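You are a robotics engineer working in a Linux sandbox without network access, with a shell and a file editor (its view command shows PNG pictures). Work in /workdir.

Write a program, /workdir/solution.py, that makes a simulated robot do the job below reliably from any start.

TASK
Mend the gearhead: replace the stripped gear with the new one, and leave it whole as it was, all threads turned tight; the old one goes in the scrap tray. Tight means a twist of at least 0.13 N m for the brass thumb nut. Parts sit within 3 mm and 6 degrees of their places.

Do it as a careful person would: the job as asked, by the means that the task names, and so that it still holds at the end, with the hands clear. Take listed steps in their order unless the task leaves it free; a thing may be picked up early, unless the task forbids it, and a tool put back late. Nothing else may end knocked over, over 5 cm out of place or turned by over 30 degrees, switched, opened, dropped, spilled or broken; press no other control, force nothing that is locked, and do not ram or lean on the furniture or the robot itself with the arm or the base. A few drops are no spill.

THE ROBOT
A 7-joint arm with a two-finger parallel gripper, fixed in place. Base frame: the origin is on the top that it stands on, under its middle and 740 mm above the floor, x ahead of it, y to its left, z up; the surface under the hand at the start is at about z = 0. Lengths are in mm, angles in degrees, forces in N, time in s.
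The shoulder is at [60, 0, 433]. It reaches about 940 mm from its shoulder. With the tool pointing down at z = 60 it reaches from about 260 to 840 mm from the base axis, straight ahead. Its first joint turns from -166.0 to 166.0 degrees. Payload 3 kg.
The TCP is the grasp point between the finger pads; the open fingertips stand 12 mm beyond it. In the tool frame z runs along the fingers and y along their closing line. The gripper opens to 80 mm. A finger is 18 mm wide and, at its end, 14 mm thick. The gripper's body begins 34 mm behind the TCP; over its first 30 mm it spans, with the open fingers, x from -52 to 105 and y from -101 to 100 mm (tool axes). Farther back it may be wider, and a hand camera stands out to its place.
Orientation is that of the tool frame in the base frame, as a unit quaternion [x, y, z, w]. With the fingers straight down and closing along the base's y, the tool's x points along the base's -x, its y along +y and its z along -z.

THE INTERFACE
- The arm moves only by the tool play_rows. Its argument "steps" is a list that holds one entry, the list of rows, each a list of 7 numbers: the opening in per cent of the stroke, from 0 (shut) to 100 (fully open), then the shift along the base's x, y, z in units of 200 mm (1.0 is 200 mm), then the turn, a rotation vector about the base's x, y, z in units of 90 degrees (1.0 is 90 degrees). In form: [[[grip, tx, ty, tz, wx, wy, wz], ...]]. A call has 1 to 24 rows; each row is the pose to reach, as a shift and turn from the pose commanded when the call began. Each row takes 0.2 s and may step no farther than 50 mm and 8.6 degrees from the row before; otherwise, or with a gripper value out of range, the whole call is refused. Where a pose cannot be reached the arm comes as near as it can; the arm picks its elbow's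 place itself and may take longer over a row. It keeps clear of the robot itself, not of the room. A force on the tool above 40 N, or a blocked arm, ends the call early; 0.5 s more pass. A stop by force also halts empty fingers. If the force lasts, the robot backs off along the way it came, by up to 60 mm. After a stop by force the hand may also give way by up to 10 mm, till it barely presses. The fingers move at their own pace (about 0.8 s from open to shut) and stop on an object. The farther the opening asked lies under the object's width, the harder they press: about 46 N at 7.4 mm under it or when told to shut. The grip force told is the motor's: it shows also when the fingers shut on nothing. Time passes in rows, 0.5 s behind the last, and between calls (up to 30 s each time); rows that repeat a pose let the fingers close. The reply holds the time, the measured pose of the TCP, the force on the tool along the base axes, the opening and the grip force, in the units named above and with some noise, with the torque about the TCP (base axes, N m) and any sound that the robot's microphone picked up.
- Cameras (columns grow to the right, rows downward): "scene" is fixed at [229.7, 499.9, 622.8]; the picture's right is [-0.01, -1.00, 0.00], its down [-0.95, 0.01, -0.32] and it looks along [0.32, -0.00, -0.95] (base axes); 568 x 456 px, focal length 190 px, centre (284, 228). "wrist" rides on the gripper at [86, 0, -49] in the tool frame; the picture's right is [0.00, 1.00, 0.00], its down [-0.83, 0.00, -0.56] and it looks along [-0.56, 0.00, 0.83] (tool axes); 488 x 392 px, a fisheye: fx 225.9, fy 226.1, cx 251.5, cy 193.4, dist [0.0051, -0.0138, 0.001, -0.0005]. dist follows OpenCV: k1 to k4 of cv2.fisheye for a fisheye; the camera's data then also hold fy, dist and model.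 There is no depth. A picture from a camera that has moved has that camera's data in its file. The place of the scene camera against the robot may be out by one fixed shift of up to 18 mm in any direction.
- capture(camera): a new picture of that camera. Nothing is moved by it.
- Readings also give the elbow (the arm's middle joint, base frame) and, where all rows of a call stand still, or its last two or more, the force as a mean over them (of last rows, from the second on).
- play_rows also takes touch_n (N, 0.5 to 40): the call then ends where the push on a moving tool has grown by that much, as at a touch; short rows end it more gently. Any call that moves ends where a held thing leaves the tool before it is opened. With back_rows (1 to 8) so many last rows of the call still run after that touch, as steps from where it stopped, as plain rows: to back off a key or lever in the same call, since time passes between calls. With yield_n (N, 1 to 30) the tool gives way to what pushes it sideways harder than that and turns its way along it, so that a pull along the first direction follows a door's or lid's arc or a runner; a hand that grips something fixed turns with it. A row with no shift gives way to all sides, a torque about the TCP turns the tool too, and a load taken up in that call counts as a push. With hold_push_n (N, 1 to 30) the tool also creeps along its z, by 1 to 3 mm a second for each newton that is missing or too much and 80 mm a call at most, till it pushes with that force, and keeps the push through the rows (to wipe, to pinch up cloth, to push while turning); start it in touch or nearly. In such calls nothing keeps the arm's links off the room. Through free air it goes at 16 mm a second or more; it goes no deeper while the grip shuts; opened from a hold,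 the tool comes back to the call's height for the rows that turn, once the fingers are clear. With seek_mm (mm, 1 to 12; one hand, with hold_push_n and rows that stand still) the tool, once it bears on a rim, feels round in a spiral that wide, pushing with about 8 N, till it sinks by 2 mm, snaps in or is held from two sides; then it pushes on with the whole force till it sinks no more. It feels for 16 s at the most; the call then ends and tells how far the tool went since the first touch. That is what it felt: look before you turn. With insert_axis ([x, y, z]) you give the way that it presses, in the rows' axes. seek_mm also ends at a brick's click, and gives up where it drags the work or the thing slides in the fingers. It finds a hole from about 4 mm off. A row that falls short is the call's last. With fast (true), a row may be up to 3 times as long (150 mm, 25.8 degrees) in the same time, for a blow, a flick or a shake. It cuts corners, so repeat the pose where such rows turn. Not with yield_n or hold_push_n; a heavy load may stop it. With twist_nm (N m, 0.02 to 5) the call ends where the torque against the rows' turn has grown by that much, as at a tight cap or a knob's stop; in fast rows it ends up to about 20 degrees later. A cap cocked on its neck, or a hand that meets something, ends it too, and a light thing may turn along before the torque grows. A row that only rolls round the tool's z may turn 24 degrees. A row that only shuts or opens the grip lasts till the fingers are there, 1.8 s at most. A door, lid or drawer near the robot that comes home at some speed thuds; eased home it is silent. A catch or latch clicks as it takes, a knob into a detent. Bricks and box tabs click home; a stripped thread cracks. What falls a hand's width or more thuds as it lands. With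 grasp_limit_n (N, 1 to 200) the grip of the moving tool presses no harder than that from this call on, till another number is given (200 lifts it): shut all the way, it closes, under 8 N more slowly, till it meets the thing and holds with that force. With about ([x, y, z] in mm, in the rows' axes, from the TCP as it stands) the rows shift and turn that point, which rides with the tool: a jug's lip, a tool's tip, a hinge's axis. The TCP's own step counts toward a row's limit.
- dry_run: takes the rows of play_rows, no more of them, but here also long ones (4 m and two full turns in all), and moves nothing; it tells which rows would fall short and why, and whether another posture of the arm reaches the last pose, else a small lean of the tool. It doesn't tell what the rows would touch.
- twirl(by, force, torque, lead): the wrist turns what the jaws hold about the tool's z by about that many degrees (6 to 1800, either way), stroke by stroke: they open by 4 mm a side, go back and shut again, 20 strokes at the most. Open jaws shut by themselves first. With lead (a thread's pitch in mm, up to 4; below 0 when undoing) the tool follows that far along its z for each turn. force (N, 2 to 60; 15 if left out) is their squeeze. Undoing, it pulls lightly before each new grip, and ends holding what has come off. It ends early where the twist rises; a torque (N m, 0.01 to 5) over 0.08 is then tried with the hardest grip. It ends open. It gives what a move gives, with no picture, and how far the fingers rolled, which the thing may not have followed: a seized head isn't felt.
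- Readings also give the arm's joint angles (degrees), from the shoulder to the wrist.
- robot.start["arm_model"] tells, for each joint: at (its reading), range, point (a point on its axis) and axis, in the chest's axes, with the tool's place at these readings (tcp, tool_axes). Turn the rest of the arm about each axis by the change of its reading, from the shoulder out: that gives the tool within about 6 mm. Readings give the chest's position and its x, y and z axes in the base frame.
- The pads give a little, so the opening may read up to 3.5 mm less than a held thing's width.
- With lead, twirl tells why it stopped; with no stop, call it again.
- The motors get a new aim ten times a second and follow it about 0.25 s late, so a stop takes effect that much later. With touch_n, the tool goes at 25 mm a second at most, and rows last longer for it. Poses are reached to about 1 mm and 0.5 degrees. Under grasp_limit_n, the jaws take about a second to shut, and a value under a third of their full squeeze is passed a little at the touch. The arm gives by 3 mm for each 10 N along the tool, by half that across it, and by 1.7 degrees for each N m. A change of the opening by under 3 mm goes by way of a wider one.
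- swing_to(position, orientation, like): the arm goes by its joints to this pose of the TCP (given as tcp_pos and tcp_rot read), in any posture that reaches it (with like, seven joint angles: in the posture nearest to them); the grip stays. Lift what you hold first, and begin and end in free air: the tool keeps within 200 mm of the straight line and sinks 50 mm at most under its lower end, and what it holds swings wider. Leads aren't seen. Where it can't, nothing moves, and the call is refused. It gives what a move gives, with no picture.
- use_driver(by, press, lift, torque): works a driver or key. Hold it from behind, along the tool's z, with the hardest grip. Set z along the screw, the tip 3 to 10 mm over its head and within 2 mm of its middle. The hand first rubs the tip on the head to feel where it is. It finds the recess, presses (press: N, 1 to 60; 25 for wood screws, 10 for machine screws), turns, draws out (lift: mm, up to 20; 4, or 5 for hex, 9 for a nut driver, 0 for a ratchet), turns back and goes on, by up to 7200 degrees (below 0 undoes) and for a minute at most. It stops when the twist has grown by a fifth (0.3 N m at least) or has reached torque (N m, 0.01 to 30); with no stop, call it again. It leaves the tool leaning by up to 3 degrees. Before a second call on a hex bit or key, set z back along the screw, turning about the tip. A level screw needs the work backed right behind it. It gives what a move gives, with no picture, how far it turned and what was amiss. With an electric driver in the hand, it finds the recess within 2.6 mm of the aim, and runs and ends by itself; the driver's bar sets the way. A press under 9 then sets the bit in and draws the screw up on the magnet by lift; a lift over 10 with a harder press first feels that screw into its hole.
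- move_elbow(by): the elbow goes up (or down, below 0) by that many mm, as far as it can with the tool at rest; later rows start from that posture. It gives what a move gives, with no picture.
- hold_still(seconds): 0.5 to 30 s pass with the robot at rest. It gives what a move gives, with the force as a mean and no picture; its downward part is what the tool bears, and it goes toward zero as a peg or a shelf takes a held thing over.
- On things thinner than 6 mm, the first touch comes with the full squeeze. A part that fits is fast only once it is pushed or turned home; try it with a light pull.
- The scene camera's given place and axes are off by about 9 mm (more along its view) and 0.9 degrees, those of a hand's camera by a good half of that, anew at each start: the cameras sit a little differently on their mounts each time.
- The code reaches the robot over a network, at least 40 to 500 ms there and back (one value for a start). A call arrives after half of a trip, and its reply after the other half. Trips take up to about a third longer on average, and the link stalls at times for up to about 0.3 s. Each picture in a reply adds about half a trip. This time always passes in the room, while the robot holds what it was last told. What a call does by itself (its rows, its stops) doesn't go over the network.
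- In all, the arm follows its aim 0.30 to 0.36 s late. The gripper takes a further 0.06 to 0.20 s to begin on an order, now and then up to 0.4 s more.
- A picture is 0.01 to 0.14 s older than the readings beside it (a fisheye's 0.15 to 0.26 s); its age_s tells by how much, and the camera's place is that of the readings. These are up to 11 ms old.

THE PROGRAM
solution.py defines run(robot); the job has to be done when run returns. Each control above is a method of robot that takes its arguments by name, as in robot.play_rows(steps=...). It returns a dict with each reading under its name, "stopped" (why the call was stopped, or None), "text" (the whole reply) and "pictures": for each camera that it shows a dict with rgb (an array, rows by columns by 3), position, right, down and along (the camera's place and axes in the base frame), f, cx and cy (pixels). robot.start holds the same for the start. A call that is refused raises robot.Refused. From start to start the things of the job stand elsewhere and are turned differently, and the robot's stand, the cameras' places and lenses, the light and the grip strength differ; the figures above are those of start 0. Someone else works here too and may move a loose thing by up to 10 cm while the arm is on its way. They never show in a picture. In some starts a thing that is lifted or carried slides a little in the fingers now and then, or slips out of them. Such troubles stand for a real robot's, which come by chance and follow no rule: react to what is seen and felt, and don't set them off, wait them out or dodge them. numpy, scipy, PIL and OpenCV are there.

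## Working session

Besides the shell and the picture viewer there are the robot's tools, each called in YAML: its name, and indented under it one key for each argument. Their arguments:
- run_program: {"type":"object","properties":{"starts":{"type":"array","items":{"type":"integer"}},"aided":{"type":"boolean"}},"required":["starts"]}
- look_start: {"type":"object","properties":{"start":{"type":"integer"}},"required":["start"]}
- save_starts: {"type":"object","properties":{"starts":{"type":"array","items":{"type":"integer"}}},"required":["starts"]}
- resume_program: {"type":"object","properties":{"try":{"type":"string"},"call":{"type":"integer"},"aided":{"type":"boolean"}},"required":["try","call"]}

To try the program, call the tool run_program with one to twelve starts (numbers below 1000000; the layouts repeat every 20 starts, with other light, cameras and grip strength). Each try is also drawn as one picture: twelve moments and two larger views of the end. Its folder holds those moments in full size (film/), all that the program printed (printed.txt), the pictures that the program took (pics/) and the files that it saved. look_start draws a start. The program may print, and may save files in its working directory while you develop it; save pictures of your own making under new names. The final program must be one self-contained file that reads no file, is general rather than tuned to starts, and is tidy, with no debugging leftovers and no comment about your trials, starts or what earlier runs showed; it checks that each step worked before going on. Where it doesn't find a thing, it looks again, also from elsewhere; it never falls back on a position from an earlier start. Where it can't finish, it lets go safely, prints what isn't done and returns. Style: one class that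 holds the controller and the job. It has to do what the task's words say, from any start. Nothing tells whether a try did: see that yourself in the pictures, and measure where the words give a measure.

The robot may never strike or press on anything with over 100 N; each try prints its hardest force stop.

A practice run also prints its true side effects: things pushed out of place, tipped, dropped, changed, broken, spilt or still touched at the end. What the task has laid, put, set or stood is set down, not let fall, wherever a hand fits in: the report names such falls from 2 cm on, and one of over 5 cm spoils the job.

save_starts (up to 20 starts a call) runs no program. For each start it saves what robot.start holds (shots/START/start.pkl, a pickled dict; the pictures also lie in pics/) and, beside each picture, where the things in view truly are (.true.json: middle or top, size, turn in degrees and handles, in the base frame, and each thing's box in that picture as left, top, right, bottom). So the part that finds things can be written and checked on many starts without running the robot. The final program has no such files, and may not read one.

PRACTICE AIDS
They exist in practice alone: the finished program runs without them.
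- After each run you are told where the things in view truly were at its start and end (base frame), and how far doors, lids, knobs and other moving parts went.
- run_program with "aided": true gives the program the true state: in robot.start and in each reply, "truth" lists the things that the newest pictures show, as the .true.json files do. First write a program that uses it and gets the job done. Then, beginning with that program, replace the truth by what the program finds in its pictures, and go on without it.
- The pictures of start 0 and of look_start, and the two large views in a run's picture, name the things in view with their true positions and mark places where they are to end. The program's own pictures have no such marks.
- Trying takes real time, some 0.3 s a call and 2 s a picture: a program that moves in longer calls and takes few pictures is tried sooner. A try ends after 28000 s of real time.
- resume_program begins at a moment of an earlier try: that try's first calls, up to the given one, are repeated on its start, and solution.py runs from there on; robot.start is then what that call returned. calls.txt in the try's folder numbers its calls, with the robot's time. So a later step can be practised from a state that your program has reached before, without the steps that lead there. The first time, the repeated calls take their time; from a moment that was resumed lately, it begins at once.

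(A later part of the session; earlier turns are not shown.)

View /workdir/z.png

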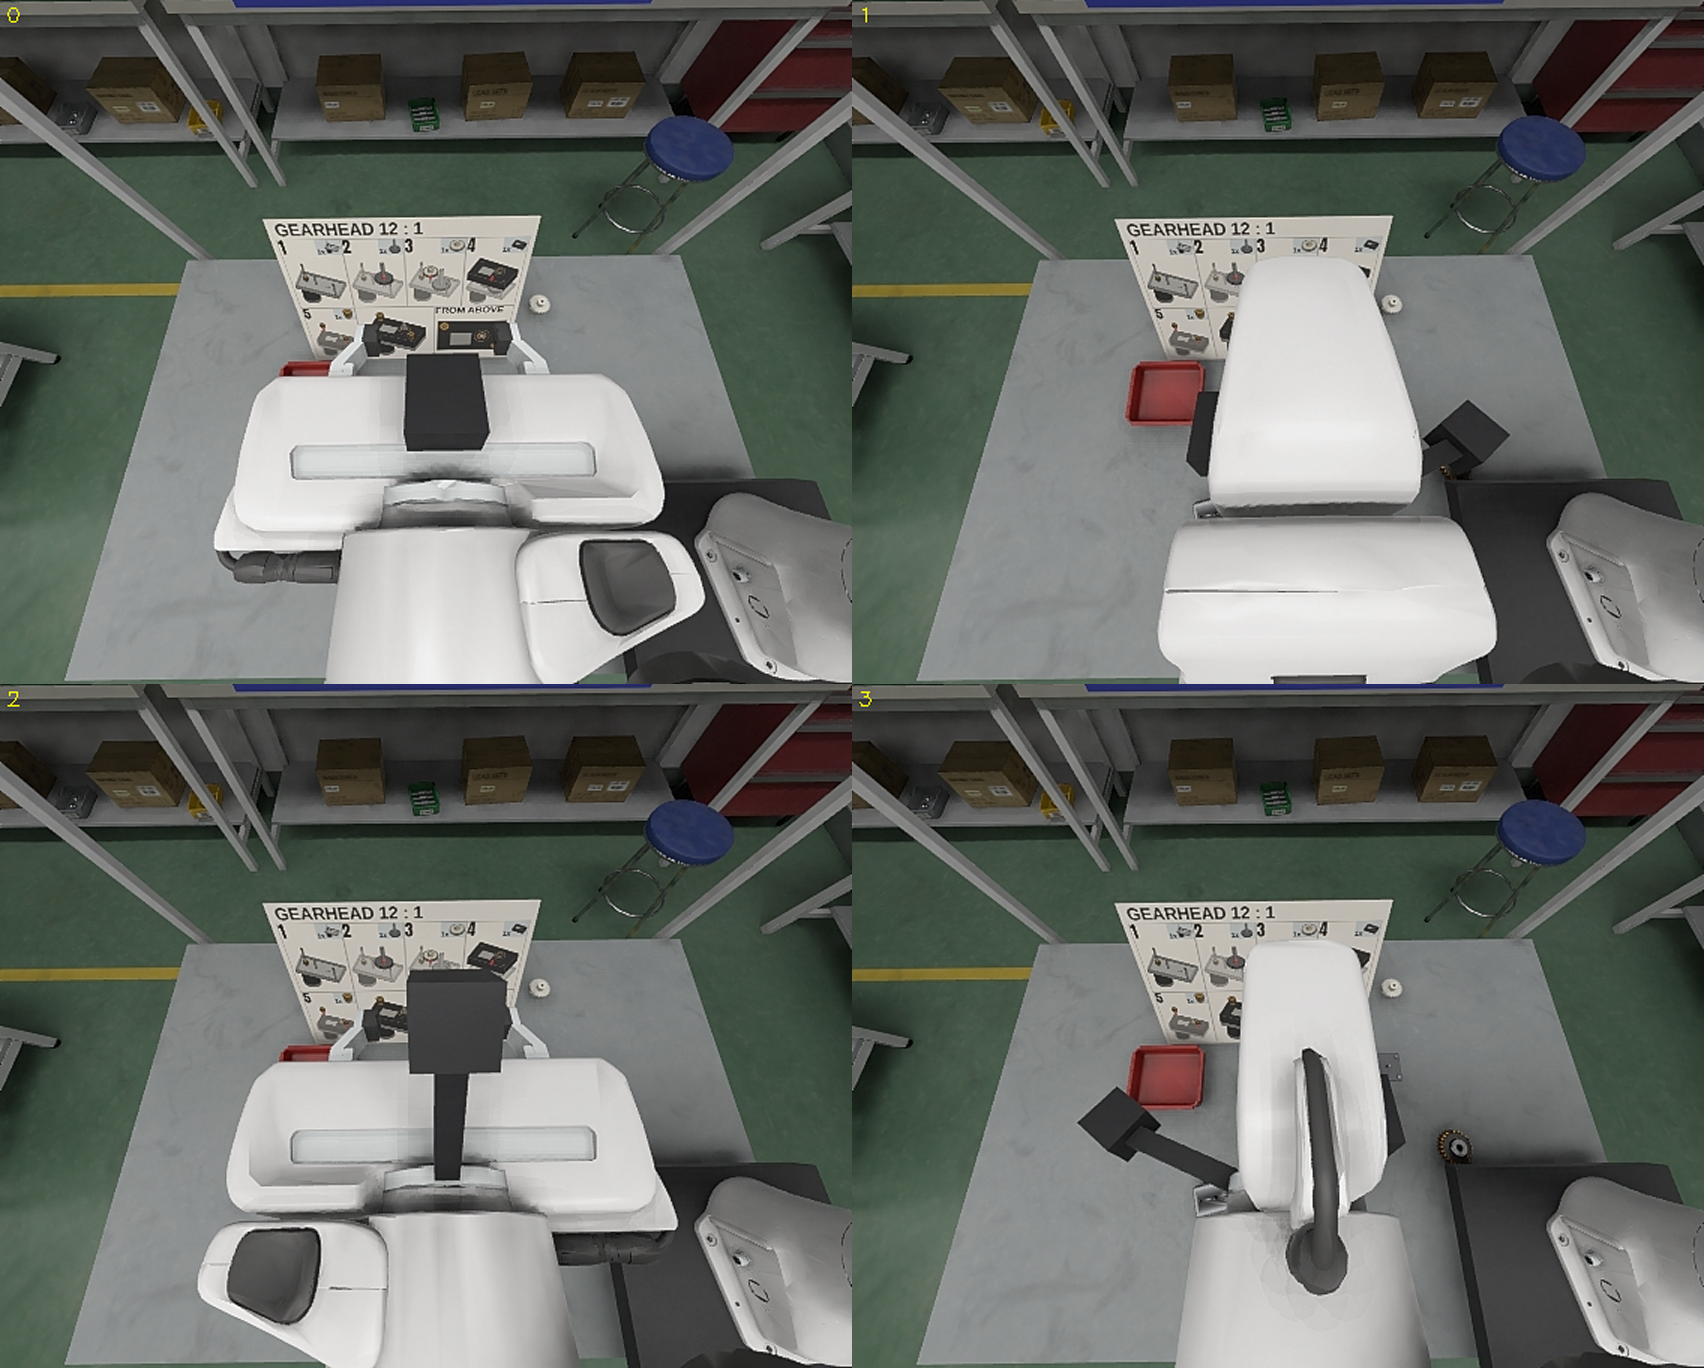

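run_program:
  starts: [1,2,3,7,9,11,13,15,16,17,18,19]
  aided: true

```text
start 1: the program ran to its end; ended at 262 s after 88 calls; force stops 0; side effects: rw cover is still touched; picture: runs/020_start1/film.png
truly, at the start (base frame, mm): steel output gear middle [270.0, 407.0, 134.0], turned -90.0 degrees; new gear middle [378.0, 393.0, 17.0], turned 160.0 degrees; gearhead cover middle [270.0, 430.0, 130.0], turned -90.0 degrees; brass thumb nut middle [297.0, 486.0, 153.0], turned -90.0 degrees; brass thumb nut middle [243.0, 374.0, 153.0], turned -90.0 degrees; scrap tray top [310.0, 680.0, 4.0], turned -90.0 degrees
truly, at the end (base frame, mm): steel output gear middle [270.0, 407.0, 134.0], turned -90.0 degrees; new gear middle [378.0, 393.0, 17.0], turned 160.0 degrees; gearhead cover middle [-24.0, 692.0, 230.0], turned -60.0 degrees; brass thumb nut middle [79.0, 466.0, 12.0], turned -14.0 degrees; brass thumb nut middle [20.0, 406.0, 12.0], turned -78.0 degrees; stripped gear middle [270.0, 444.0, 115.0], turned -90.0 degrees; scrap tray top [310.0, 680.0, 4.0], turned -90.0 degrees; mounting block middle [90.0, 570.0, 10.0], turned -77.0 degrees; gearhead case middle [270.0, 430.0, 83.0], turned -90.0 degrees; scrap tray middle [310.0, 680.0, 20.0], turned -90.0 degrees
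Trying to take off the cover: there is no room for the cover.
Trying to take off the cover: there is no room for the cover.
Trying to take off the cover: there is no room for the cover.
Taking the hand clear: there is no room for the cover.
Not done: take off the cover; put the stripped gear in the scrap tray; fit the new gear; put the cover back; tighten the first thumb nut; tighten the second thumb nut
sim 262 s, real 477 s, cpu 22

start 2: the program ran to its end; ended at 685 s after 273 calls; force stops 0; side effects: none; picture: runs/020_start2/film.png
truly, at the start (base frame, mm): steel output gear middle [357.0, -270.0, 134.0], turned -180.0 degrees; new gear middle [320.0, -124.0, 17.0], turned 149.0 degrees; gearhead cover middle [380.0, -270.0, 130.0], turned 180.0 degrees; brass thumb nut middle [436.0, -297.0, 153.0], turned -180.0 degrees; brass thumb nut middle [324.0, -243.0, 153.0], turned -180.0 degrees; scrap tray top [630.0, -310.0, 4.0], turned 180.0 degrees; gearhead case middle [380.0, -270.0, 83.0], turned -180.0 degrees; leaflet middle [499.0, -506.0, 133.0], turned -174.0 degrees
truly, at the end (base frame, mm): steel output gear middle [357.0, -270.0, 134.0], turned -180.0 degrees; gearhead cover middle [380.0, -270.0, 130.0], turned -180.0 degrees; brass thumb nut middle [436.0, -297.0, 153.0], turned 42.0 degrees; brass thumb nut middle [324.0, -243.0, 153.0], turned -92.0 degrees; stripped gear middle [629.0, -307.0, 21.0], turned -135.0 degrees; scrap tray top [630.0, -310.0, 4.0], turned 180.0 degrees; gearhead case middle [380.0, -270.0, 83.0], turned -180.0 degrees; leaflet middle [499.0, -506.0, 133.0], turned -174.0 degrees; mounting block middle [520.0, -90.0, 10.0], turned -167.0 degrees; scrap tray middle [630.0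, -310.0, 20.0], turned 180.0 degrees
The gearhead is mended.
sim 685 s, real 1059 s, cpu 42

start 3: the program ran to its end; ended at 679 s after 302 calls; force stops 0; side effects: none; picture: runs/020_start3/film.png
truly, at the start (base frame, mm): steel output gear middle [493.0, 220.0, 134.0], turned 0.0 degrees; new gear middle [689.0, 122.0, 17.0], turned 161.0 degrees; gearhead cover middle [470.0, 220.0, 130.0], turned 0.0 degrees; brass thumb nut middle [414.0, 247.0, 153.0], turned 0.0 degrees; brass thumb nut middle [526.0, 193.0, 153.0], turned 0.0 degrees; scrap tray top [220.0, 260.0, 4.0], turned 0.0 degrees; gearhead case middle [470.0, 220.0, 83.0], turned 0.0 degrees; leaflet middle [535.0, 469.0, 133.0], turned 2.0 degrees; scrap tray middle [220.0, 260.0, 20.0], turned 0.0 degrees
truly, at the end (base frame, mm): steel output gear middle [494.0, 220.0, 134.0], turned 0.0 degrees; gearhead cover middle [471.0, 219.0, 130.0], turned 0.0 degrees; brass thumb nut middle [414.0, 247.0, 153.0], turned 75.0 degrees; brass thumb nut middle [526.0, 193.0, 153.0], turned 100.0 degrees; stripped gear middle [218.0, 261.0, 21.0], turned -37.0 degrees; scrap tray top [220.0, 260.0, 4.0], turned 0.0 degrees; gearhead case middle [470.0, 220.0, 83.0], turned 0.0 degrees; leaflet middle [535.0, 469.0, 133.0], turned 2.0 degrees; dirty worm wheel middle [790.0, 120.0, 14.0], turned 13.0 degrees; mounting block middle [330.0, 40.0, 10.0], turned 13.0 degrees
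Trying to put the stripped gear in the scrap tray: the arm fell short of a pose.
Trying to put the stripped gear in the scrap tray: the arm fell short of a pose.
The gearhead is mended.
sim 679 s, real 1172 s, cpu 52

start 7: the program ran to its end; ended at 256 s after 83 calls; force stops 0; side effects: rw cover is still touched; picture: runs/020_start7/film.png
truly, at the start (base frame, mm): steel output gear middle [220.0, 457.0, 134.0], turned -90.0 degrees; new gear middle [332.0, 577.0, 17.0], turned -176.0 degrees; gearhead cover middle [220.0, 480.0, 130.0], turned -90.0 degrees; brass thumb nut middle [247.0, 536.0, 153.0], turned -90.0 degrees; brass thumb nut middle [193.0, 424.0, 153.0], turned -90.0 degrees; scrap tray top [260.0, 730.0, 4.0], turned -90.0 degrees; gearhead case middle [220.0, 480.0, 83.0], turned -90.0 degrees; mounting block middle [40.0, 620.0, 10.0], turned -77.0 degrees; scrap tray middle [260.0, 730.0, 20.0], turned -90.0 degrees
truly, at the end (base frame, mm): steel output gear middle [220.0, 457.0, 134.0], turned -90.0 degrees; new gear middle [332.0, 577.0, 17.0], turned -176.0 degrees; gearhead cover middle [-76.0, 739.0, 231.0], turned -60.0 degrees; brass thumb nut middle [31.0, 485.0, 12.0], turned -77.0 degrees; brass thumb nut middle [1.0, 411.0, 12.0], turned -69.0 degrees; stripped gear middle [220.0, 495.0, 115.0], turned -90.0 degrees; scrap tray top [260.0, 730.0, 4.0], turned -90.0 degrees; mounting block middle [40.0, 620.0, 10.0], turned -77.0 degrees; gearhead case middle [220.0, 480.0, 83.0], turned -90.0 degrees; scrap tray middle [260.0, 730.0, 20.0], turned -90.0 degrees
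Trying to take off the cover: there is no room for the cover.
Trying to take off the cover: there is no room for the cover.
Trying to take off the cover: there is no room for the cover.
Taking the hand clear: there is no room for the cover.
Not done: take off the cover; put the stripped gear in the scrap tray; fit the new gear; put the cover back; tighten the first thumb nut; tighten the second thumb nut
sim 255 s, real 434 s, cpu 18

start 9: the program ran to its end; ended at 333 s after 119 calls; force stops 0; side effects: none; picture: runs/020_start9/film.png
truly, at the start (base frame, mm): steel output gear middle [270.0, 457.0, 134.0], turned -90.0 degrees; new gear middle [379.0, 404.0, 17.0], turned -127.0 degrees; gearhead cover middle [270.0, 480.0, 130.0], turned -90.0 degrees; brass thumb nut middle [297.0, 536.0, 153.0], turned -90.0 degrees; brass thumb nut middle [243.0, 424.0, 153.0], turned -90.0 degrees; scrap tray top [310.0, 730.0, 4.0], turned -90.0 degrees; gearhead case middle [270.0, 480.0, 83.0], turned -90.0 degrees; leaflet middle [534.0, 492.0, 133.0], turned -90.0 degrees; dirty worm wheel middle [170.0, 160.0, 14.0], turned -77.0 degrees
truly, at the end (base frame, mm): steel output gear middle [270.0, 456.0, 134.0], turned -90.0 degrees; new gear middle [379.0, 404.0, 17.0], turned -127.0 degrees; gearhead cover middle [-26.0, 319.0, 24.0], turned -45.0 degrees; brass thumb nut middle [81.0, 514.0, 12.0], turned -12.0 degrees; brass thumb nut middle [50.0, 439.0, 12.0], turned -10.0 degrees; stripped gear middle [309.0, 707.0, 21.0], turned -74.0 degrees; scrap tray top [310.0, 730.0, 4.0], turned -90.0 degrees; gearhead case middle [270.0, 480.0, 83.0], turned -90.0 degrees; leaflet middle [534.0, 492.0, 133.0], turned -90.0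 degrees; dirty worm wheel middle [170.0, 160.0, 14.0], turned -77.0 degrees
Trying to fit the new gear: the new gear lies where the hand cannot take it.
Trying to fit the new gear: the new gear lies where the hand cannot take it.
Trying to fit the new gear: the new gear lies where the hand cannot take it.
Not done: fit the new gear; put the cover back; tighten the first thumb nut; tighten the second thumb nut
sim 333 s, real 559 s, cpu 41

start 11: the program ran to its end; ended at 597 s after 252 calls; force stops 0; side effects: none; picture: runs/020_start11/film.png
truly, at the start (base frame, mm): steel output gear middle [514.0, 132.0, 134.0], turned -135.0 degrees; new gear middle [430.0, 279.0, 17.0], turned 101.0 degrees; gearhead cover middle [530.0, 149.0, 130.0], turned -135.0 degrees; brass thumb nut middle [589.0, 169.0, 153.0], turned -135.0 degrees; brass thumb nut middle [472.0, 128.0, 153.0], turned -135.0 degrees; scrap tray top [735.0, 297.0, 4.0], turned -135.0 degrees; leaflet middle [646.0, -36.0, 133.0], turned -137.0 degrees; gearhead case middle [530.0, 149.0, 83.0], turned -135.0 degrees; dirty worm wheel middle [233.0, -7.0, 14.0], turned -122.0 degrees
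truly, at the end (base frame, mm): steel output gear middle [513.0, 132.0, 134.0], turned -135.0 degrees; gearhead cover middle [530.0, 149.0, 130.0], turned -135.0 degrees; brass thumb nut middle [589.0, 169.0, 153.0], turned -72.0 degrees; brass thumb nut middle [471.0, 128.0, 153.0], turned -22.0 degrees; stripped gear middle [732.0, 298.0, 21.0], turned -75.0 degrees; scrap tray top [735.0, 297.0, 4.0], turned -135.0 degrees; gearhead case middle [530.0, 149.0, 83.0], turned -135.0 degrees; leaflet middle [646.0, -36.0, 133.0], turned -137.0 degrees; mounting block middle [502.0, 375.0, 10.0], turned -122.0 degrees; scrap tray middle [735.0, 297.0, 20.0], turned -135.0 degrees; dirty worm wheel middle [233.0, -7.0, 14.0], turned -122.0 degrees
The gearhead is mended.
sim 597 s, real 1069 s, cpu 41

start 13: the program ran to its end; ended at 652 s after 274 calls; force stops 0; side effects: none; picture: runs/020_start13/film.png
truly, at the start (base frame, mm): steel output gear middle [478.0, 26.0, 134.0], turned -135.0 degrees; new gear middle [267.0, -51.0, 17.0], turned 20.0 degrees; gearhead cover middle [495.0, 43.0, 130.0], turned -135.0 degrees; brass thumb nut middle [554.0, 63.0, 153.0], turned -135.0 degrees; brass thumb nut middle [436.0, 22.0, 153.0], turned -135.0 degrees; scrap tray top [700.0, 191.0, 4.0], turned -135.0 degrees; gearhead case middle [495.0, 43.0, 83.0], turned -135.0 degrees; mounting block middle [467.0, 269.0, 10.0], turned -122.0 degrees
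truly, at the end (base frame, mm): steel output gear middle [478.0, 26.0, 134.0], turned -135.0 degrees; gearhead cover middle [495.0, 43.0, 130.0], turned -135.0 degrees; brass thumb nut middle [553.0, 63.0, 153.0], turned -101.0 degrees; brass thumb nut middle [436.0, 22.0, 153.0], turned -22.0 degrees; stripped gear middle [704.0, 191.0, 21.0], turned -75.0 degrees; scrap tray top [700.0, 191.0, 4.0], turned -135.0 degrees; gearhead case middle [495.0, 42.0, 83.0], turned -135.0 degrees; leaflet middle [574.0, -200.0, 133.0], turned -124.0 degrees; mounting block middle [467.0, 269.0, 10.0], turned -122.0 degrees; scrap tray middle [700.0, 191.0, 20.0], turned -135.0 degrees
The gearhead is mended.
sim 652 s, real 1110 s, cpu 49

start 15: the program ran to its end; ended at 254 s after 85 calls; force stops 0; side effects: none; picture: runs/020_start15/film.png
truly, at the start (base frame, mm): steel output gear middle [270.0, 407.0, 134.0], turned -90.0 degrees; new gear middle [206.0, 258.0, 17.0], turned -13.0 degrees; gearhead cover middle [270.0, 430.0, 130.0], turned -90.0 degrees; brass thumb nut middle [297.0, 486.0, 153.0], turned -90.0 degrees; brass thumb nut middle [243.0, 374.0, 153.0], turned -90.0 degrees; scrap tray top [310.0, 680.0, 4.0], turned -90.0 degrees; leaflet middle [511.0, 354.0, 133.0], turned -84.0 degrees; gearhead case middle [270.0, 430.0, 83.0], turned -90.0 degrees
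truly, at the end (base frame, mm): steel output gear middle [270.0, 406.0, 134.0], turned -90.0 degrees; new gear middle [206.0, 258.0, 17.0], turned -13.0 degrees; gearhead cover middle [270.0, 430.0, 130.0], turned -90.0 degrees; brass thumb nut middle [81.0, 472.0, 12.0], turned -34.0 degrees; brass thumb nut middle [54.0, 445.0, 10.0], turned 44.0 degrees; scrap tray top [310.0, 680.0, 4.0], turned -90.0 degrees; gearhead case middle [270.0, 430.0, 83.0], turned -90.0 degrees; leaflet middle [511.0, 354.0, 133.0], turned -84.0 degrees; mounting block middle [90.0, 570.0, 10.0], turned -77.0 degrees; scrap tray middle [310.0, 680.0, 20.0], turned -90.0 degrees
Trying to take off the second thumb nut: the thumb nut has left the fingers.
Trying to take off the cover: the cover has left the fingers.
Trying to take off the cover: there is no place to look from.
Trying to take off the cover: there is no place to look from.
Not done: take off the cover; put the stripped gear in the scrap tray; fit the new gear; put the cover back; tighten the first thumb nut; tighten the second thumb nut
sim 254 s, real 445 s, cpu 21

start 16: the program ran to its end; ended at 365 s after 150 calls; force stops 0; side effects: none; picture: runs/020_start16/film.png
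truly, at the start (base frame, mm): steel output gear middle [493.0, 320.0, 134.0], turned 0.0 degrees; new gear middle [610.0, 245.0, 17.0], turned 3.0 degrees; gearhead cover middle [470.0, 320.0, 130.0], turned 0.0 degrees; brass thumb nut middle [414.0, 347.0, 153.0], turned 0.0 degrees; brass thumb nut middle [526.0, 293.0, 153.0], turned 0.0 degrees; scrap tray top [220.0, 360.0, 4.0], turned 0.0 degrees; mounting block middle [330.0, 140.0, 10.0], turned 13.0 degrees
truly, at the end (base frame, mm): steel output gear middle [493.0, 320.0, 134.0], turned 0.0 degrees; new gear middle [610.0, 245.0, 17.0], turned 3.0 degrees; gearhead cover middle [469.0, 320.0, 130.0], turned 0.0 degrees; brass thumb nut middle [420.0, 314.0, 151.0], turned -25.0 degrees; brass thumb nut middle [525.0, 293.0, 153.0], turned 0.0 degrees; scrap tray top [220.0, 360.0, 4.0], turned 0.0 degrees; dirty worm wheel middle [790.0, 220.0, 14.0], turned 13.0 degrees
Trying to take off the first thumb nut: the thumb nut has left the fingers.
Trying to take off the first thumb nut: there is no place to look from.
Trying to take off the first thumb nut: the thumb nut is not to be seen.
Not done: take off the first thumb nut; take off the second thumb nut; take off the cover; put the stripped gear in the scrap tray; fit the new gear; put the cover back; tighten the first thumb nut; tighten the second thumb nut
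sim 365 s, real 554 s, cpu 74

start 17: the program ran to its end; ended at 767 s after 343 calls; force stops 0; side effects: none; picture: runs/020_start17/film.png
truly, at the start (base frame, mm): steel output gear middle [320.0, 407.0, 134.0], turned -90.0 degrees; new gear middle [535.0, 142.0, 17.0], turned -22.0 degrees; gearhead cover middle [320.0, 430.0, 130.0], turned -90.0 degrees; brass thumb nut middle [347.0, 486.0, 153.0], turned -90.0 degrees; brass thumb nut middle [293.0, 374.0, 153.0], turned -90.0 degrees; scrap tray top [360.0, 680.0, 4.0], turned -90.0 degrees; gearhead case middle [320.0, 430.0, 83.0], turned -90.0 degrees; mounting block middle [140.0, 570.0, 10.0], turned -77.0 degrees
truly, at the end (base frame, mm): steel output gear middle [320.0, 406.0, 134.0], turned -89.0 degrees; gearhead cover middle [320.0, 430.0, 130.0], turned -89.0 degrees; brass thumb nut middle [347.0, 486.0, 153.0], turned 3.0 degrees; brass thumb nut middle [293.0, 374.0, 153.0], turned 68.0 degrees; stripped gear middle [362.0, 679.0, 21.0], turned -30.0 degrees; scrap tray top [360.0, 680.0, 4.0], turned -90.0 degrees; gearhead case middle [320.0, 430.0, 83.0], turned -90.0 degrees; mounting block middle [140.0, 570.0, 10.0], turned -77.0 degrees; leaflet middle [579.0, 420.0, 133.0], turned -92.0 degrees; scrap tray middle [360.0, 680.0, 20.0], turned -90.0 degrees
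Trying to take off the second thumb nut: the thumb nut has left the fingers.
Trying to fit the new gear: the new gear is not where it was.
Trying to fit the new gear: the new gear has left the fingers.
The gearhead is mended.
sim 766 s, real 1323 s, cpu 71

start 18: the program ran to its end; ended at 629 s after 246 calls; force stops 0; side effects: none; picture: runs/020_start18/film.png
truly, at the start (base frame, mm): steel output gear middle [456.0, -320.0, 134.0], turned 180.0 degrees; new gear middle [249.0, -213.0, 17.0], turned -8.0 degrees; gearhead cover middle [480.0, -320.0, 130.0], turned 180.0 degrees; brass thumb nut middle [536.0, -347.0, 153.0], turned 180.0 degrees; brass thumb nut middle [424.0, -293.0, 153.0], turned 180.0 degrees; scrap tray top [730.0, -360.0, 4.0], turned 180.0 degrees; gearhead case middle [480.0, -320.0, 83.0], turned 180.0 degrees; leaflet middle [425.0, -571.0, 133.0], turned -176.0 degrees; dirty worm wheel middle [160.0, -220.0, 14.0], turned -167.0 degrees
truly, at the end (base frame, mm): steel output gear middle [457.0, -321.0, 134.0], turned -180.0 degrees; gearhead cover middle [480.0, -320.0, 130.0], turned -180.0 degrees; brass thumb nut middle [536.0, -348.0, 153.0], turned -74.0 degrees; brass thumb nut middle [424.0, -293.0, 153.0], turned -44.0 degrees; stripped gear middle [707.0, -360.0, 21.0], turned -165.0 degrees; scrap tray top [730.0, -360.0, 4.0], turned 180.0 degrees; gearhead case middle [480.0, -320.0, 83.0], turned 180.0 degrees; mounting block middle [620.0, -140.0, 10.0], turned -167.0 degrees; leaflet middle [425.0, -571.0, 133.0], turned -176.0 degrees; scrap tray middle [730.0, -360.0, 20.0], turned 180.0 degrees
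The gearhead is mended.
sim 629 s, real 1122 s, cpu 43

start 19: the program ran to its end; ended at 597 s after 252 calls; force stops 0; side effects: none; picture: runs/020_start19/film.png
truly, at the start (base frame, mm): steel output gear middle [270.0, 457.0, 134.0], turned -90.0 degrees; new gear middle [312.0, 143.0, 17.0], turned 43.0 degrees; gearhead cover middle [270.0, 480.0, 130.0], turned -90.0 degrees; brass thumb nut middle [297.0, 536.0, 153.0], turned -90.0 degrees; brass thumb nut middle [243.0, 424.0, 153.0], turned -90.0 degrees; scrap tray top [310.0, 730.0, 4.0], turned -90.0 degrees; mounting block middle [90.0, 620.0, 10.0], turned -77.0 degrees
truly, at the end (base frame, mm): steel output gear middle [269.0, 456.0, 134.0], turned -90.0 degrees; gearhead cover middle [269.0, 479.0, 130.0], turned -90.0 degrees; brass thumb nut middle [297.0, 536.0, 153.0], turned -97.0 degrees; brass thumb nut middle [243.0, 424.0, 153.0], turned 76.0 degrees; stripped gear middle [310.0, 706.0, 21.0], turned -74.0 degrees; scrap tray top [310.0, 730.0, 4.0], turned -90.0 degrees; gearhead case middle [270.0, 480.0, 83.0], turned -90.0 degrees; leaflet middle [487.0, 459.0, 133.0], turned -91.0 degrees; mounting block middle [90.0, 620.0, 10.0], turned -77.0 degrees; scrap tray middle [310.0, 730.0, 20.0], turned -90.0 degrees
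The gearhead is mended.
sim 596 s, real 1031 s, cpu 38
```

```bash
cd /workdir; for s in 15 16; do echo == $s; cut -c1-200 runs/020_start$s/log.txt | head -60; done; for s in 1 7; do echo == $s; grep -A30 "take off the cover" runs/020_start$s/log.txt | cut -c1-200; done
```

```text
== 15
[0 0s p-1] STEP find the gearhead
[6 17s p2] calibrate 0.890 [-7.28  1.76 -7.19  0.41  0.44 -0.3 ]
[12 34s p5] STEP take off the first thumb nut
[14 41s p6] sighting thumb nut 0.630 [296.46 485.7  141.  ] [-0.25 -0.25  0.  ]
[32 114s p7] hold thumb nut 0.596 [1.   1.   0.38]
[33 117s p7]   TRUE in hand thumb nut [-1.   0.2 14. ] 0
[37 123s p8] hold thumb nut 0.875 [-1.5  2.5 -3. ]
[37 123s p8] slide thumb nut [-2.44  0.    1.44] [-0.   -3.38 -0.  ]
[37 123s p8] park [ 79.6 465.    0. ] 1.000 1.000
[39 127s p8] set_down 0.771
[41 130s p8] STEP take off the second thumb nut
[43 135s p9] sighting thumb nut 0.586 [242.74 373.06 141.  ] [ 0.25 -1.    0.  ]
[63 210s p10] hold thumb nut 0.543 [0.62 0.   3.  ]
[64 213s p10]   TRUE in hand thumb nut [ 0.1 -0.3 13.8] 1
[66 216s p10]   TRUE in hand thumb nut [-50.8  17.8 111.6] 90
[66 216s p10] TROUBLE the thumb nut has left the fingers
[68 221s p10] STEP take off the second thumb nut
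[72 226s p12] locate thumb nut 0.641 [ 44.95 453.83   9.8 ] 90.000 [(np.float64(0.641), 90), (np.float64(0.635), 78), (np.float64(0.539), 90), (np.float64(0.503), 78)]
[72 226s p12] STEP take off the cover
[74 233s p13] sighting cover 0.848 [270.11 429.81 106.  ] [ 0.51 -0.19  0.  ]
[80 243s p14]   TRUE in hand cover [  1.2 -23.7  24.3] 1
[81 245s p14]   TRUE in hand cover [  1.6 -22.3 118.2] 0
[81 245s p14] TROUBLE the cover has left the fingers
[83 250s p14] STEP take off the cover
[83 250s p14] TROUBLE there is no place to look from
[84 253s p14] STEP take off the cover
[84 253s p14] TROUBLE there is no place to look from
== 16
[0 0s p-1] STEP find the gearhead
[6 19s p2] calibrate 0.876 [ 3.31 -6.85  2.95 -1.14 -0.23 -0.12]
[12 35s p5] STEP take off the first thumb nut
[14 42s p6] sighting thumb nut 0.670 [413.07 347.65 141.  ] [-0.88  0.62  0.  ]
[32 116s p7] hold thumb nut 0.518 [0.25 0.5  1.12]
[33 119s p7]   TRUE in hand thumb nut [-1.1  0.7 14.8] 0
[35 123s p7]   TRUE in hand thumb nut [43.2 30.2 91.8] 90
[35 123s p7] TROUBLE the thumb nut has left the fingers
[37 128s p7] STEP take off the first thumb nut
[45 142s p11] locate thumb nut 0.282 [763.84 227.61   9.8 ] 90.000 [(np.float64(0.282), 90), (np.float64(0.279), 78), (np.float64(0.244), 78), (np.float64(0.238), 180)]
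[47 146s p12] locate thumb nut 0.164 [769.46 204.15   7.51] 78.000 [(np.float64(0.164), 78), (np.float64(0.163), 78), (np.float64(0.158), 90), (np.float64(0.148), 90)]
[51 154s p14] locate thumb nut 0.165 [783.34 249.27   7.51] 78.000 [(np.float64(0.165), 78), (np.float64(0.161), 90), (np.float64(0.161), 90), (np.float64(0.135), 78)]
[53 157s p15] locate thumb nut 0.228 [769.42 235.66   9.8 ] 90.000 [(np.float64(0.228), 90), (np.float64(0.227), 78), (np.float64(0.217), 90), (np.float64(0.215), 78)]
[57 166s p17] locate thumb nut 0.172 [782.97 248.5    9.8 ] 90.000 [(np.float64(0.172), 90), (np.float64(0.17), 78), (np.float64(0.164), 90), (np.float64(0.154), 78)]
[59 169s p18] locate thumb nut 0.227 [769.8  235.25   9.8 ] 90.000 [(np.float64(0.227), 90), (np.float64(0.227), 78), (np.float64(0.224), 78), (np.float64(0.21), 90)]
[65 184s p21] locate thumb nut 0.158 [-261.93  551.07    9.8 ] 90.000 [(np.float64(0.158), 90), (np.float64(0.156), 78), (np.float64(0.15), 90), (np.float64(0.136), 78)]
[67 188s p22] locate thumb nut 0.150 [-174.23  550.72    7.51] 78.000 [(np.float64(0.15), 90), (np.float64(0.15), 78), (np.float64(0.15), 78), (np.float64(0.147), 90)]
[71 195s p24] locate thumb nut 0.142 [-174.16  554.32    9.8 ] 90.000 [(np.float64(0.142), 90), (np.float64(0.139), 78), (np.float64(0.138), 78), (np.float64(0.133), 90)]
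[73 199s p25] locate thumb nut 0.133 [-214.51  555.03    9.8 ] 90.000 [(np.float64(0.133), 90), (np.float64(0.129), 78), (np.float64(0.125), 90), (np.float64(0.123), 78)]
[77 206s p27] locate thumb nut 0.162 [-160.2   554.54    9.8 ] 90.000 [(np.float64(0.162), 90), (np.float64(0.161), 90), (np.float64(0.16), 78), (np.float64(0.159), 78)]
[79 210s p28] locate thumb nut 0.161 [-256.78  555.76    9.8 ] 90.000 [(np.float64(0.161), 90), (np.float64(0.152), 90), (np.float64(0.152), 78), (np.float64(0.15), 78)]
[84 224s p30] TROUBLE there is no place to look from
[85 227s p30] STEP take off the first thumb nut
[93 241s p34] locate thumb nut 0.296 [763.14 229.57   7.51] 78.000 [(np.float64(0.296), 90), (np.float64(0.296), 78), (np.float64(0.256), 180), (np.float64(0.246), 90)]
[95 244s p35] locate thumb nut 0.162 [792.39 212.4    7.51] 78.000 [(np.float64(0.162), 78), (np.float64(0.161), 78), (np.float64(0.153), 90), (np.float64(0.145), 90)]
[99 252s p37] locate thumb nut 0.167 [784.35 250.27   7.51] 78.000 [(np.float64(0.167), 78), (np.float64(0.164), 90), (np.float64(0.164), 90), (np.float64(0.16), 78)]
[101 256s p38] locate thumb nut 0.193 [783.08 249.43   7.51] 78.000 [(np.float64(0.193), 78), (np.float64(0.193), 78), (np.float64(0.191), 90), (np.float64(0.19), 90)]
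[105 262s p40] locate thumb nut 0.329 [767.06 233.12   7.51] 78.000 [(np.float64(0.329), 78), (np.float64(0.328), 90), (np.float64(0.299), 90), (np.float64(0.278), 78)]
[107 265s p41] locate thumb nut 0.231 [816.21 222.33   9.8 ] 90.000 [(np.float64(0.231), 90), (np.float64(0.23), 78), (np.float64(0.23), 78), (np.float64(0.22), 90)]
[113 281s p44] locate thumb nut 0.155 [-167.67  565.95    9.8 ] 90.000 [(np.float64(0.155), 90), (np.float64(0.154), 78), (np.float64(0.148), 90), (np.float64(0.142), 78)]
[115 286s p45] locate thumb nut 0.166 [-224.91  568.16    9.8 ] 90.000 [(np.float64(0.166), 90), (np.float64(0.16), 78), (np.float64(0.155), 90), (np.float64(0.147), 78)]
[119 292s p47] locate thumb nut 0.164 [-154.74  563.34    7.51] 78.000 [(np.float64(0.164), 78), (np.float64(0.161), 78), (np.float64(0.16), 90), (np.float64(0.158), 90)]
[121 297s p48] locate thumb nut 0.170 [-257.52  560.95    9.8 ] 90.000 [(np.float64(0.17), 90), (np.float64(0.167), 78), (np.float64(0.163), 90), (np.float64(0.156), 78)]
[130 319s p52] locate thumb nut 0.175 [ 878.04 -122.99    9.8 ] 90.000 [(np.float64(0.175), 90), (np.float64(0.173), 78), (np.float64(0.169), 90), (np.float64(0.168), 78)]
[132 324s p53] locate thumb nut 0.139 [ 883.17 -248.75    7.51] 78.000 [(np.float64(0.139), 78), (np.float64(0.135), 90), (np.float64(0.132), 90), (np.float64(0.128), 78)]
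[135 333s p54] untwist -34.900 -6.900 -18.600 0.200
[141 347s p57] locate thumb nut 0.287 [813.86 212.97   7.51] 78.000 [(np.float64(0.287), 78), (np.float64(0.286), 90), (np.float64(0.281), 90), (np.float64(0.273), 78)]
[143 350s p58] locate thumb nut 0.265 [816.9  230.33   7.51] 78.000 [(np.float64(0.265), 78), (np.float64(0.265), 78), (np.float64(0.264), 90), (np.float64(0.264), 90)]
[147 357s p60] locate thumb nut 0.308 [767.47 234.43   9.8 ] 90.000 [(np.float64(0.308), 90), (np.float64(0.306), 78), (np.float64(0.277), 90), (np.float64(0.257), 78)]
[149 361s p61] locate thumb nut 0.290 [816.47 227.07   9.8 ] 90.000 [(np.float64(0.29), 90), (np.float64(0.279), 78), (np.float64(0.267), 180), (np.float64(0.252), 90)]
[149 361s p61] TROUBLE the thumb nut is not to be seen
== 1
[72 227s p11] STEP take off the cover
[75 235s p12] sighting cover 0.855 [269.17 430.18 106.  ] [-0.52  0.06  0.  ]
[81 245s p13]   TRUE in hand cover [  1.7 -23.2  24.7] 0
[85 253s p14] slide cover [ 0.35 -0.51 -0.13] [-0.07  0.08 -0.08]
[85 253s p14] park [-25.83 690.18   0.  ] 0.555 0.442
[85 253s p14] TROUBLE there is no room for the cover
[86 256s p14] TROUBLE there is no room for the cover
[87 259s p14] TROUBLE there is no room for the cover
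== 7
[67 220s p11] STEP take off the cover
[70 228s p12] sighting cover 0.894 [220.02 480.88 106.  ] [-0.08  0.35  0.  ]
[76 239s p13]   TRUE in hand cover [  0.1 -23.   25.4] 0
[80 246s p14] slide cover [0.33 0.05 0.07] [0.1  0.07 0.07]
[80 246s p14] park [-74.98 740.88   0.  ] 0.651 0.417
[80 246s p14] TROUBLE there is no room for the cover
[81 250s p14] TROUBLE there is no room for the cover
[82 252s p14] TROUBLE there is no room for the cover
```

```bash
cd /workdir && for s in 17 3; do echo == $s; cut -c1-170 runs/020_start$s/log.txt | grep -v "untwist\|hold " | head -90; done
```

```text
== 17
[0 0s p-1] STEP find the gearhead
[6 16s p2] calibrate 0.874 [-3.04 -1.81  3.99 -0.18  0.24 -0.18]
[12 32s p5] STEP take off the first thumb nut
[15 42s p6] sighting thumb nut 0.656 [346.66 485.85 141.  ] [0.12 0.25 0.  ]
[35 117s p7]   TRUE in hand thumb nut [-0.2  0.6 13.9] 0
[39 124s p8] slide thumb nut [ 0.92 -0.   -0.73] [ 0. -3. -0.]
[39 124s p8] park [129.49 404.62   0.  ] 1.000 1.000
[41 128s p8] set_down 0.692
[43 131s p8] STEP take off the second thumb nut
[45 135s p9] sighting thumb nut 0.598 [292.81 373.77 141.  ] [0.38 0.12 0.  ]
[62 207s p10]   TRUE in hand thumb nut [-1.5  0.2 14.5] 1
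[64 212s p10]   TRUE in hand thumb nut [-17.2  67.8 228.2] 90
[64 212s p10] TROUBLE the thumb nut has left the fingers
[66 217s p10] STEP take off the second thumb nut
[70 221s p12] locate thumb nut 0.760 [ 79.03 562.98   9.8 ] 90.000 [(np.float64(0.76), 90), (np.float64(0.7), 78), (np.float64(0.621), 90), (np.float64(0.57), 78)]
[70 221s p12] STEP take off the cover
[73 230s p13] sighting cover 0.822 [319.41 430.36 106.  ] [-0.08  0.74  0.  ]
[79 239s p14]   TRUE in hand cover [  1.  -23.5  26.3] 0
[83 246s p15] slide cover [ 0.14 -0.33  0.01] [0.15 0.08 0.14]
[83 246s p15] park [ 24.41 690.36   0.  ] 0.971 0.396
[85 251s p15] set_down -0.079
[87 254s p15] STEP put the stripped gear in the scrap tray
[91 260s p17] gear_in_case 0.541 [-0.75  0.25 -0.62]
[98 272s p18]   TRUE in hand stripped gear [-1.2 -0.2 18.2] 0
[101 276s p19] tray 0.885 [362.82 677.62]
[103 279s p20] slide stripped gear [-0.59  0.    1.75] [-0. -3. -0.]
[103 279s p20] tray again 0.812 [0. 0.]
[105 284s p20] set_down -0.033
[109 290s p21] tray 0.877 [359.49 680.96]
[109 290s p21] in tray 0.844 [-2.64 -1.67  4.  ]
[109 290s p21] STEP fit the new gear
[114 303s p23] locate new gear 0.841 [534.65 141.28   0.  ] 0.000 [(np.float64(0.841), 0), (np.float64(0.828), 180), (np.float64(0.644), 139), (np.float64(0.644), 139)]
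[114 303s p23] stand_up (np.float64(-109.99999999999999), array([14.1 , -5.13,  0.  ])) 16.906
[116 312s p24] sighting new gear 0.340 [534.15 141.28   0.  ] [-0.5  0.   0. ]
[116 312s p24] TROUBLE the new gear is not where it was
[117 315s p24] STEP fit the new gear
[121 321s p26] locate new gear 0.875 [534.81 140.95   0.  ] 0.000 [(np.float64(0.875), 0), (np.float64(0.861), 180), (np.float64(0.682), 139), (np.float64(0.681), 139)]
[121 321s p26] stand_up (np.float64(-109.99999999999999), array([14.1 , -5.13,  0.  ])) 17.241
[123 331s p27] sighting new gear 0.359 [534.56 141.32   0.  ] [-0.25  0.38  0.  ]
[128 339s p28]   TRUE in hand new gear [-0.9  0.   2.5] 0
[133 351s p29] slide new gear [-0.09 -0.   -0.05] [-0.   4.5 -0. ]
[133 351s p29] park [ 54.41 465.36   0.  ] 0.892 1.000
[134 353s p29]   TRUE in hand new gear [ 9.6 -0.3 16.2] 0
[134 353s p29] TROUBLE the new gear has left the fingers
[136 357s p29] STEP fit the new gear
[140 362s p31] locate new gear 0.811 [ 55.56 461.23   0.  ] 0.000 [(np.float64(0.811), 0), (np.float64(0.795), 180), (np.float64(0.661), 139), (np.float64(0.658), 42)]
[142 365s p32] sighting new gear 0.724 [ 55.56 460.73   0.  ] [ 0.  -0.5  0. ]
[148 374s p33]   TRUE in hand new gear [-1.1 -0.  17.9] 0
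[150 376s p34] slide new gear [0.5  0.   0.02] [-0.   -2.25  0.  ]
[154 382s p34] seat 35.304 [2.3 0.1 0.7]
[155 390s p34] seek 0.002 [ 0.17 -1.21  0.  ]
[156 391s p34] seat 0.002 [ 1.4 -0.9 -0.1]
[162 398s p36] gear_in_case 0.706 [ 1. -0.  1.]
[162 398s p36] STEP put the cover back
[166 406s p38] locate cover 0.891 [ 25.85 689.57   0.  ] 1.273 [(np.float64(0.811), 0), (np.float64(0.795), 180), (np.float64(0.661), 139), (np.float64(0.658), 42)]
[168 410s p39] sighting cover 0.823 [ 25.12 689.24   0.02] [-0.73 -0.33  0.02]
[173 417s p40]   TRUE in hand cover [  1.6 -23.2  24.6] 0
[175 422s p41] slide cover [ 0.08  0.17 -0.11] [-0.07  0.01 -0.22]
[182 433s p41] seat 16.011 [ 2.6  0.7 -1.9]
[184 436s p41] twist 1.500 15.705 [ 0.41 -0.02 -0.  ]
[185 437s p41]   TRUE in hand cover [  1.8 -23.7  24.5] 2
[185 437s p41] seat 14.354 [ 0.8  0.4 -0.9]
[187 439s p41] twist -3 12.112 [ 0.15 -0.16 -0.  ]
[188 440s p41] seat 9.616 [ 1.2 -0.9 -0.9]
[190 443s p41] twist 4.500 6.996 [ 0.19  0.04 -0.  ]
[191 444s p41] seat 4.997 [-0.9 -0.2 -1.8]
[193 447s p41] twist -6 1.769 [-0.2  -0.03 -0.  ]
[194 448s p41]   TRUE in hand cover [  1.8 -22.8  25.1] 0
[194 448s p41] seat 0.920 [ 0.1 -1.5  1.2]
[199 453s p43] cover 0.882 [  0.2    0.27 106.31] [ 0.17 -0.27  0.87]
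[199 453s p43] STEP tighten the first thumb nut
[203 461s p45] locate thumb nut 0.836 [131.09 405.03   0.  ] 0.000 [(np.float64(0.836), 0), (np.float64(0.647), 180), (np.float64(0.572), 78), (np.float64(0.571), 78)]
[205 463s p46] sighting thumb nut 0.875 [130.71 405.28   0.  ] [-0.38  0.25  0.  ]
[209 470s p47]   TRUE in hand thumb nut [-0.  -0.1 12.6] 1
[211 474s p48] slide thumb nut [ 0.75 -0.   -0.24] [-0.   -0.75 -0.  ]
[215 479s p48] seat 4.403 [-0.2 -0.2  0.6]
[216 486s p48] seek -0.997 [ 0.78 -0.67 -1.  ]
[217 488s p48] seat -0.998 [-0.1  0.5  0. ]
[230 545s p48] snug 9 0.060 -63.271
[236 553s p48] tighten True [0.19, 0.28, 0.3]
[241 558s p50] nut 0.638 [-54.49  27.47 141.38]
[241 558s p50] STEP tighten the second thumb nut
[245 564s p52] locate thumb nut 0.673 [ 79.29 562.91   9.8 ] 90.000 [(np.float64(0.673), 90), (np.float64(0.665), 78), (np.float64(0.665), 78), (np.float64(0.553), 90)]
[245 564s p52] stand_up (np.float64(-80.00000000000003), array([14.77,  2.6 ,  0.  ])) 23.871
[247 568s p53] sighting thumb nut 0.812 [ 79.04 562.29   9.8 ] [-0.25 -0.62  0.  ]
[253 577s p54]   TRUE in hand thumb nut [-6.1 -0.5  9.6] 90
[254 581s p54]   TRUE in hand thumb nut [-6.1  0.3  9.9] 25
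[255 581s p55] slide thumb nut [-0.13  0.    0.  ] [0. 3. 0.]
[255 581s p55] park [129.41 405.28   0.  ] 1.000 0.104
[257 585s p55] set_down 0.453
== 3
[0 0s p-1] STEP find the gearhead
[6 16s p2] calibrate 0.900 [ -1.79  -2.02 -12.04  -0.69  -0.28  -0.16]
[13 33s p5] STEP take off the first thumb nut
[15 39s p6] sighting thumb nut 0.726 [414.44 246.88 141.  ] [0.   0.75 0.  ]
[31 109s p7]   TRUE in hand thumb nut [ 0.8  0.5 13.7] 0
[36 117s p8] slide thumb nut [-0.54 -0.    0.54] [-0.   -5.25 -0.  ]
[36 117s p8] park [505.49  29.22   0.  ] 0.918 1.000
[38 121s p8] set_down 0.886
[40 124s p8] STEP take off the second thumb nut
[42 127s p9] sighting thumb nut 0.749 [526.28 192.81 141.  ] [-0.25  0.5   0.  ]
[58 198s p10]   TRUE in hand thumb nut [-0.2  0.2 13.6] 0
[62 203s p11] slide thumb nut [-0.61  0.   -0.52] [-0.  -1.5  0. ]
[62 203s p11] park [610.49  29.22   0.  ] 0.882 1.000
[64 207s p11] set_down 0.958
[66 210s p11] STEP take off the cover
[69 218s p12] sighting cover 0.849 [470.27 218.7  106.  ] [-0.22 -0.52  0.  ]
[73 226s p13]   TRUE in hand cover [-1.3 23.5 24.8] 0
[78 238s p14] slide cover [-0.79  1.18 -0.01] [-0.25 -0.18 -0.09]
[78 238s p14] park [205.27 448.7    0.  ] 0.977 0.425
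[80 242s p14] set_down -0.331
[82 244s p14] STEP put the stripped gear in the scrap tray
[87 253s p16] gear_in_case 0.548 [-1.37  1.   -1.75]
[92 262s p17]   TRUE in hand stripped gear [ 0.9 -0.1 17.9] 0
[95 267s p18] tray 0.899 [219.82 259.22]
[97 270s p19] slide stripped gear [0.25 0.   0.24] [ 0.    0.75 -0.  ]
[97 270s p19] tray again 0.859 [-3.33  0.  ]
[98 272s p19] TROUBLE the arm fell short of a pose
[102 281s p20] slide stripped gear [0.39 0.   0.67] [ 0.   -4.88  0.  ]
[102 281s p20] park [475.27 -61.3    0.  ] 0.972 1.000
[104 285s p20] set_down -0.388
[106 288s p20] STEP put the stripped gear in the scrap tray
[110 292s p22] locate stripped gear 0.760 [475.42 -61.85   0.  ] 0.000 [(np.float64(0.76), 0), (np.float64(0.746), 180), (np.float64(0.605), 139), (np.float64(0.599), 42)
[112 296s p23] sighting stripped gear 0.741 [474.54 -61.85   0.  ] [-0.88  0.    0.  ]
[116 302s p24]   TRUE in hand stripped gear [-1.2 -0.1 17.4] 1
[118 307s p25] tray 0.897 [219.82 259.22]
[120 310s p26] slide stripped gear [-0.53 -0.   -0.02] [-0.    1.88 -0.  ]
[120 310s p26] tray again 0.861 [ 0.   -3.33]
[121 312s p26] TROUBLE the arm fell short of a pose
[125 321s p27] slide stripped gear [-1.47 -0.    1.26] [ 0.  -1.5  0. ]
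[125 321s p27] park [475.27 -61.3    0.  ] 0.992 1.000
[127 325s p27] set_down -0.128
[129 328s p27] STEP put the stripped gear in the scrap tray
[133 332s p29] locate stripped gear 0.752 [475.93 -60.37   0.  ] 0.000 [(np.float64(0.752), 0), (np.float64(0.738), 180), (np.float64(0.593), 139), (np.float64(0.587), 42
[135 336s p30] sighting stripped gear 0.733 [475.06 -60.49   0.  ] [-0.88 -0.12  0.  ]
[140 343s p31]   TRUE in hand stripped gear [-1.   0.  17.6] 2
[142 348s p32] tray 0.898 [219.82 259.22]
[144 351s p33] slide stripped gear [-0.75  0.   -0.  ] [0.   3.38 0.  ]
[144 351s p33] tray again 0.868 [ 0.   -3.33]
[146 355s p33] set_down 8.049
[150 360s p34] tray 0.892 [219.82 262.56]
[150 360s p34] in tray 0.915 [-0.57 -3.19  4.  ]
[150 360s p34] STEP fit the new gear
[155 370s p36] locate new gear 0.827 [688.9  120.81   0.  ] 0.000 [(np.float64(0.827), 0), (np.float64(0.812), 180), (np.float64(0.713), 139), (np.float64(0.713), 42)]
[157 373s p37] sighting new gear 0.790 [688.52 120.56   0.  ] [-0.38 -0.25  0.  ]
[162 381s p38]   TRUE in hand new gear [-1.4  0.6 17.8] 1
[165 388s p39] slide new gear [-0.62  0.    0.01] [0.   0.38 0.  ]
[169 393s p39] seat 33.605 [-0.4  1.4 -1.2]
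[170 405s p39] seek -0.194 [ 1.49  1.6  -0.2 ]
[171 406s p39] seat -0.194 [-0.2  0.3 -0.2]
[177 413s p41] gear_in_case 0.730 [-0.5   0.5  -1.62]
[177 413s p41] STEP put the cover back
[181 422s p43] locate cover 0.841 [205.88 446.62  -0.17] 0.262 [(np.float64(0.827), 0), (np.float64(0.812), 180), (np.float64(0.713), 139), (np.float64(0.713), 42)]
[184 428s p44] sighting cover 0.900 [205.86 446.39  -0.17] [-0.02 -0.23  0.  ]
[190 436s p45]   TRUE in hand cover [ 0.7 23.2 24.1] 0
[194 446s p46] slide cover [ 0.75 -1.44  0.24] [ 0.18 -0.06 -0.14]
[201 458s p46] seat -0.052 [-1.2 -1.6  0.2]
[206 463s p48] cover 0.842 [  0.81  -0.1  106.  ] [-0.44  0.02  0.03]
[206 463s p48] STEP tighten the first thumb nut
[211 470s p50] locate thumb nut 0.844 [505.91  28.61   0.  ] 0.000 [(np.float64(0.844), 0), (np.float64(0.721), 180), (np.float64(0.63), 78), (np.float64(0.61), 90)]
[213 473s p51] sighting thumb nut 0.764 [505.91  28.49   0.  ] [ 0.   -0.12  0.  ]
[219 482s p52]   TRUE in hand thumb nut [-1.2  0.6 13. ] 0
[221 487s p53] slide thumb nut [-0.14  0.   -1.37] [-0.    1.88  0.  ]
[225 493s p53] seat -0.803 [-0.5  1.  -1.2]
[237 549s p53] snug 9 0.030 -71.633
[246 560s p53] tighten True [0.05, 0.13, 0.17, 0.14, 0.3, 0.34]
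[251 564s p55] nut 0.631 [-56.    27.25 140.62]
[251 564s p55] STEP tighten the second thumb nut
[256 572s p57] locate thumb nut 0.793 [611.31  27.63   0.  ] 0.000 [(np.float64(0.793), 0), (np.float64(0.692), 180), (np.float64(0.607), 78), (np.float64(0.59), 90)]
[258 575s p58] sighting thumb nut 0.846 [611.06  27.75   0.  ] [-0.25  0.12  0.  ]
[262 581s p59]   TRUE in hand thumb nut [-0.2 -0.1 13.3] 0
[265 588s p60] slide thumb nut [ 0.57 -0.   -1.27] [-0.    2.62  0.  ]
[269 593s p60] seat 3.496 [ 0.  -0.5  1.2]
[270 599s p60] seek -1.003 [-0.37  0.77 -1.  ]
[271 600s p60] seat -1.003 [0.4 0.6 0.9]
[283 656s p60] snug 9 0.060 -47.975
[296 673s p60] tighten True [0.09, 0.14, 0.14, 0.1, 0.14, 0.21, 0.22, 0.26, 0.29]
[301 677s p62] nut 0.620 [ 55.63 -26.5  140.38]
```

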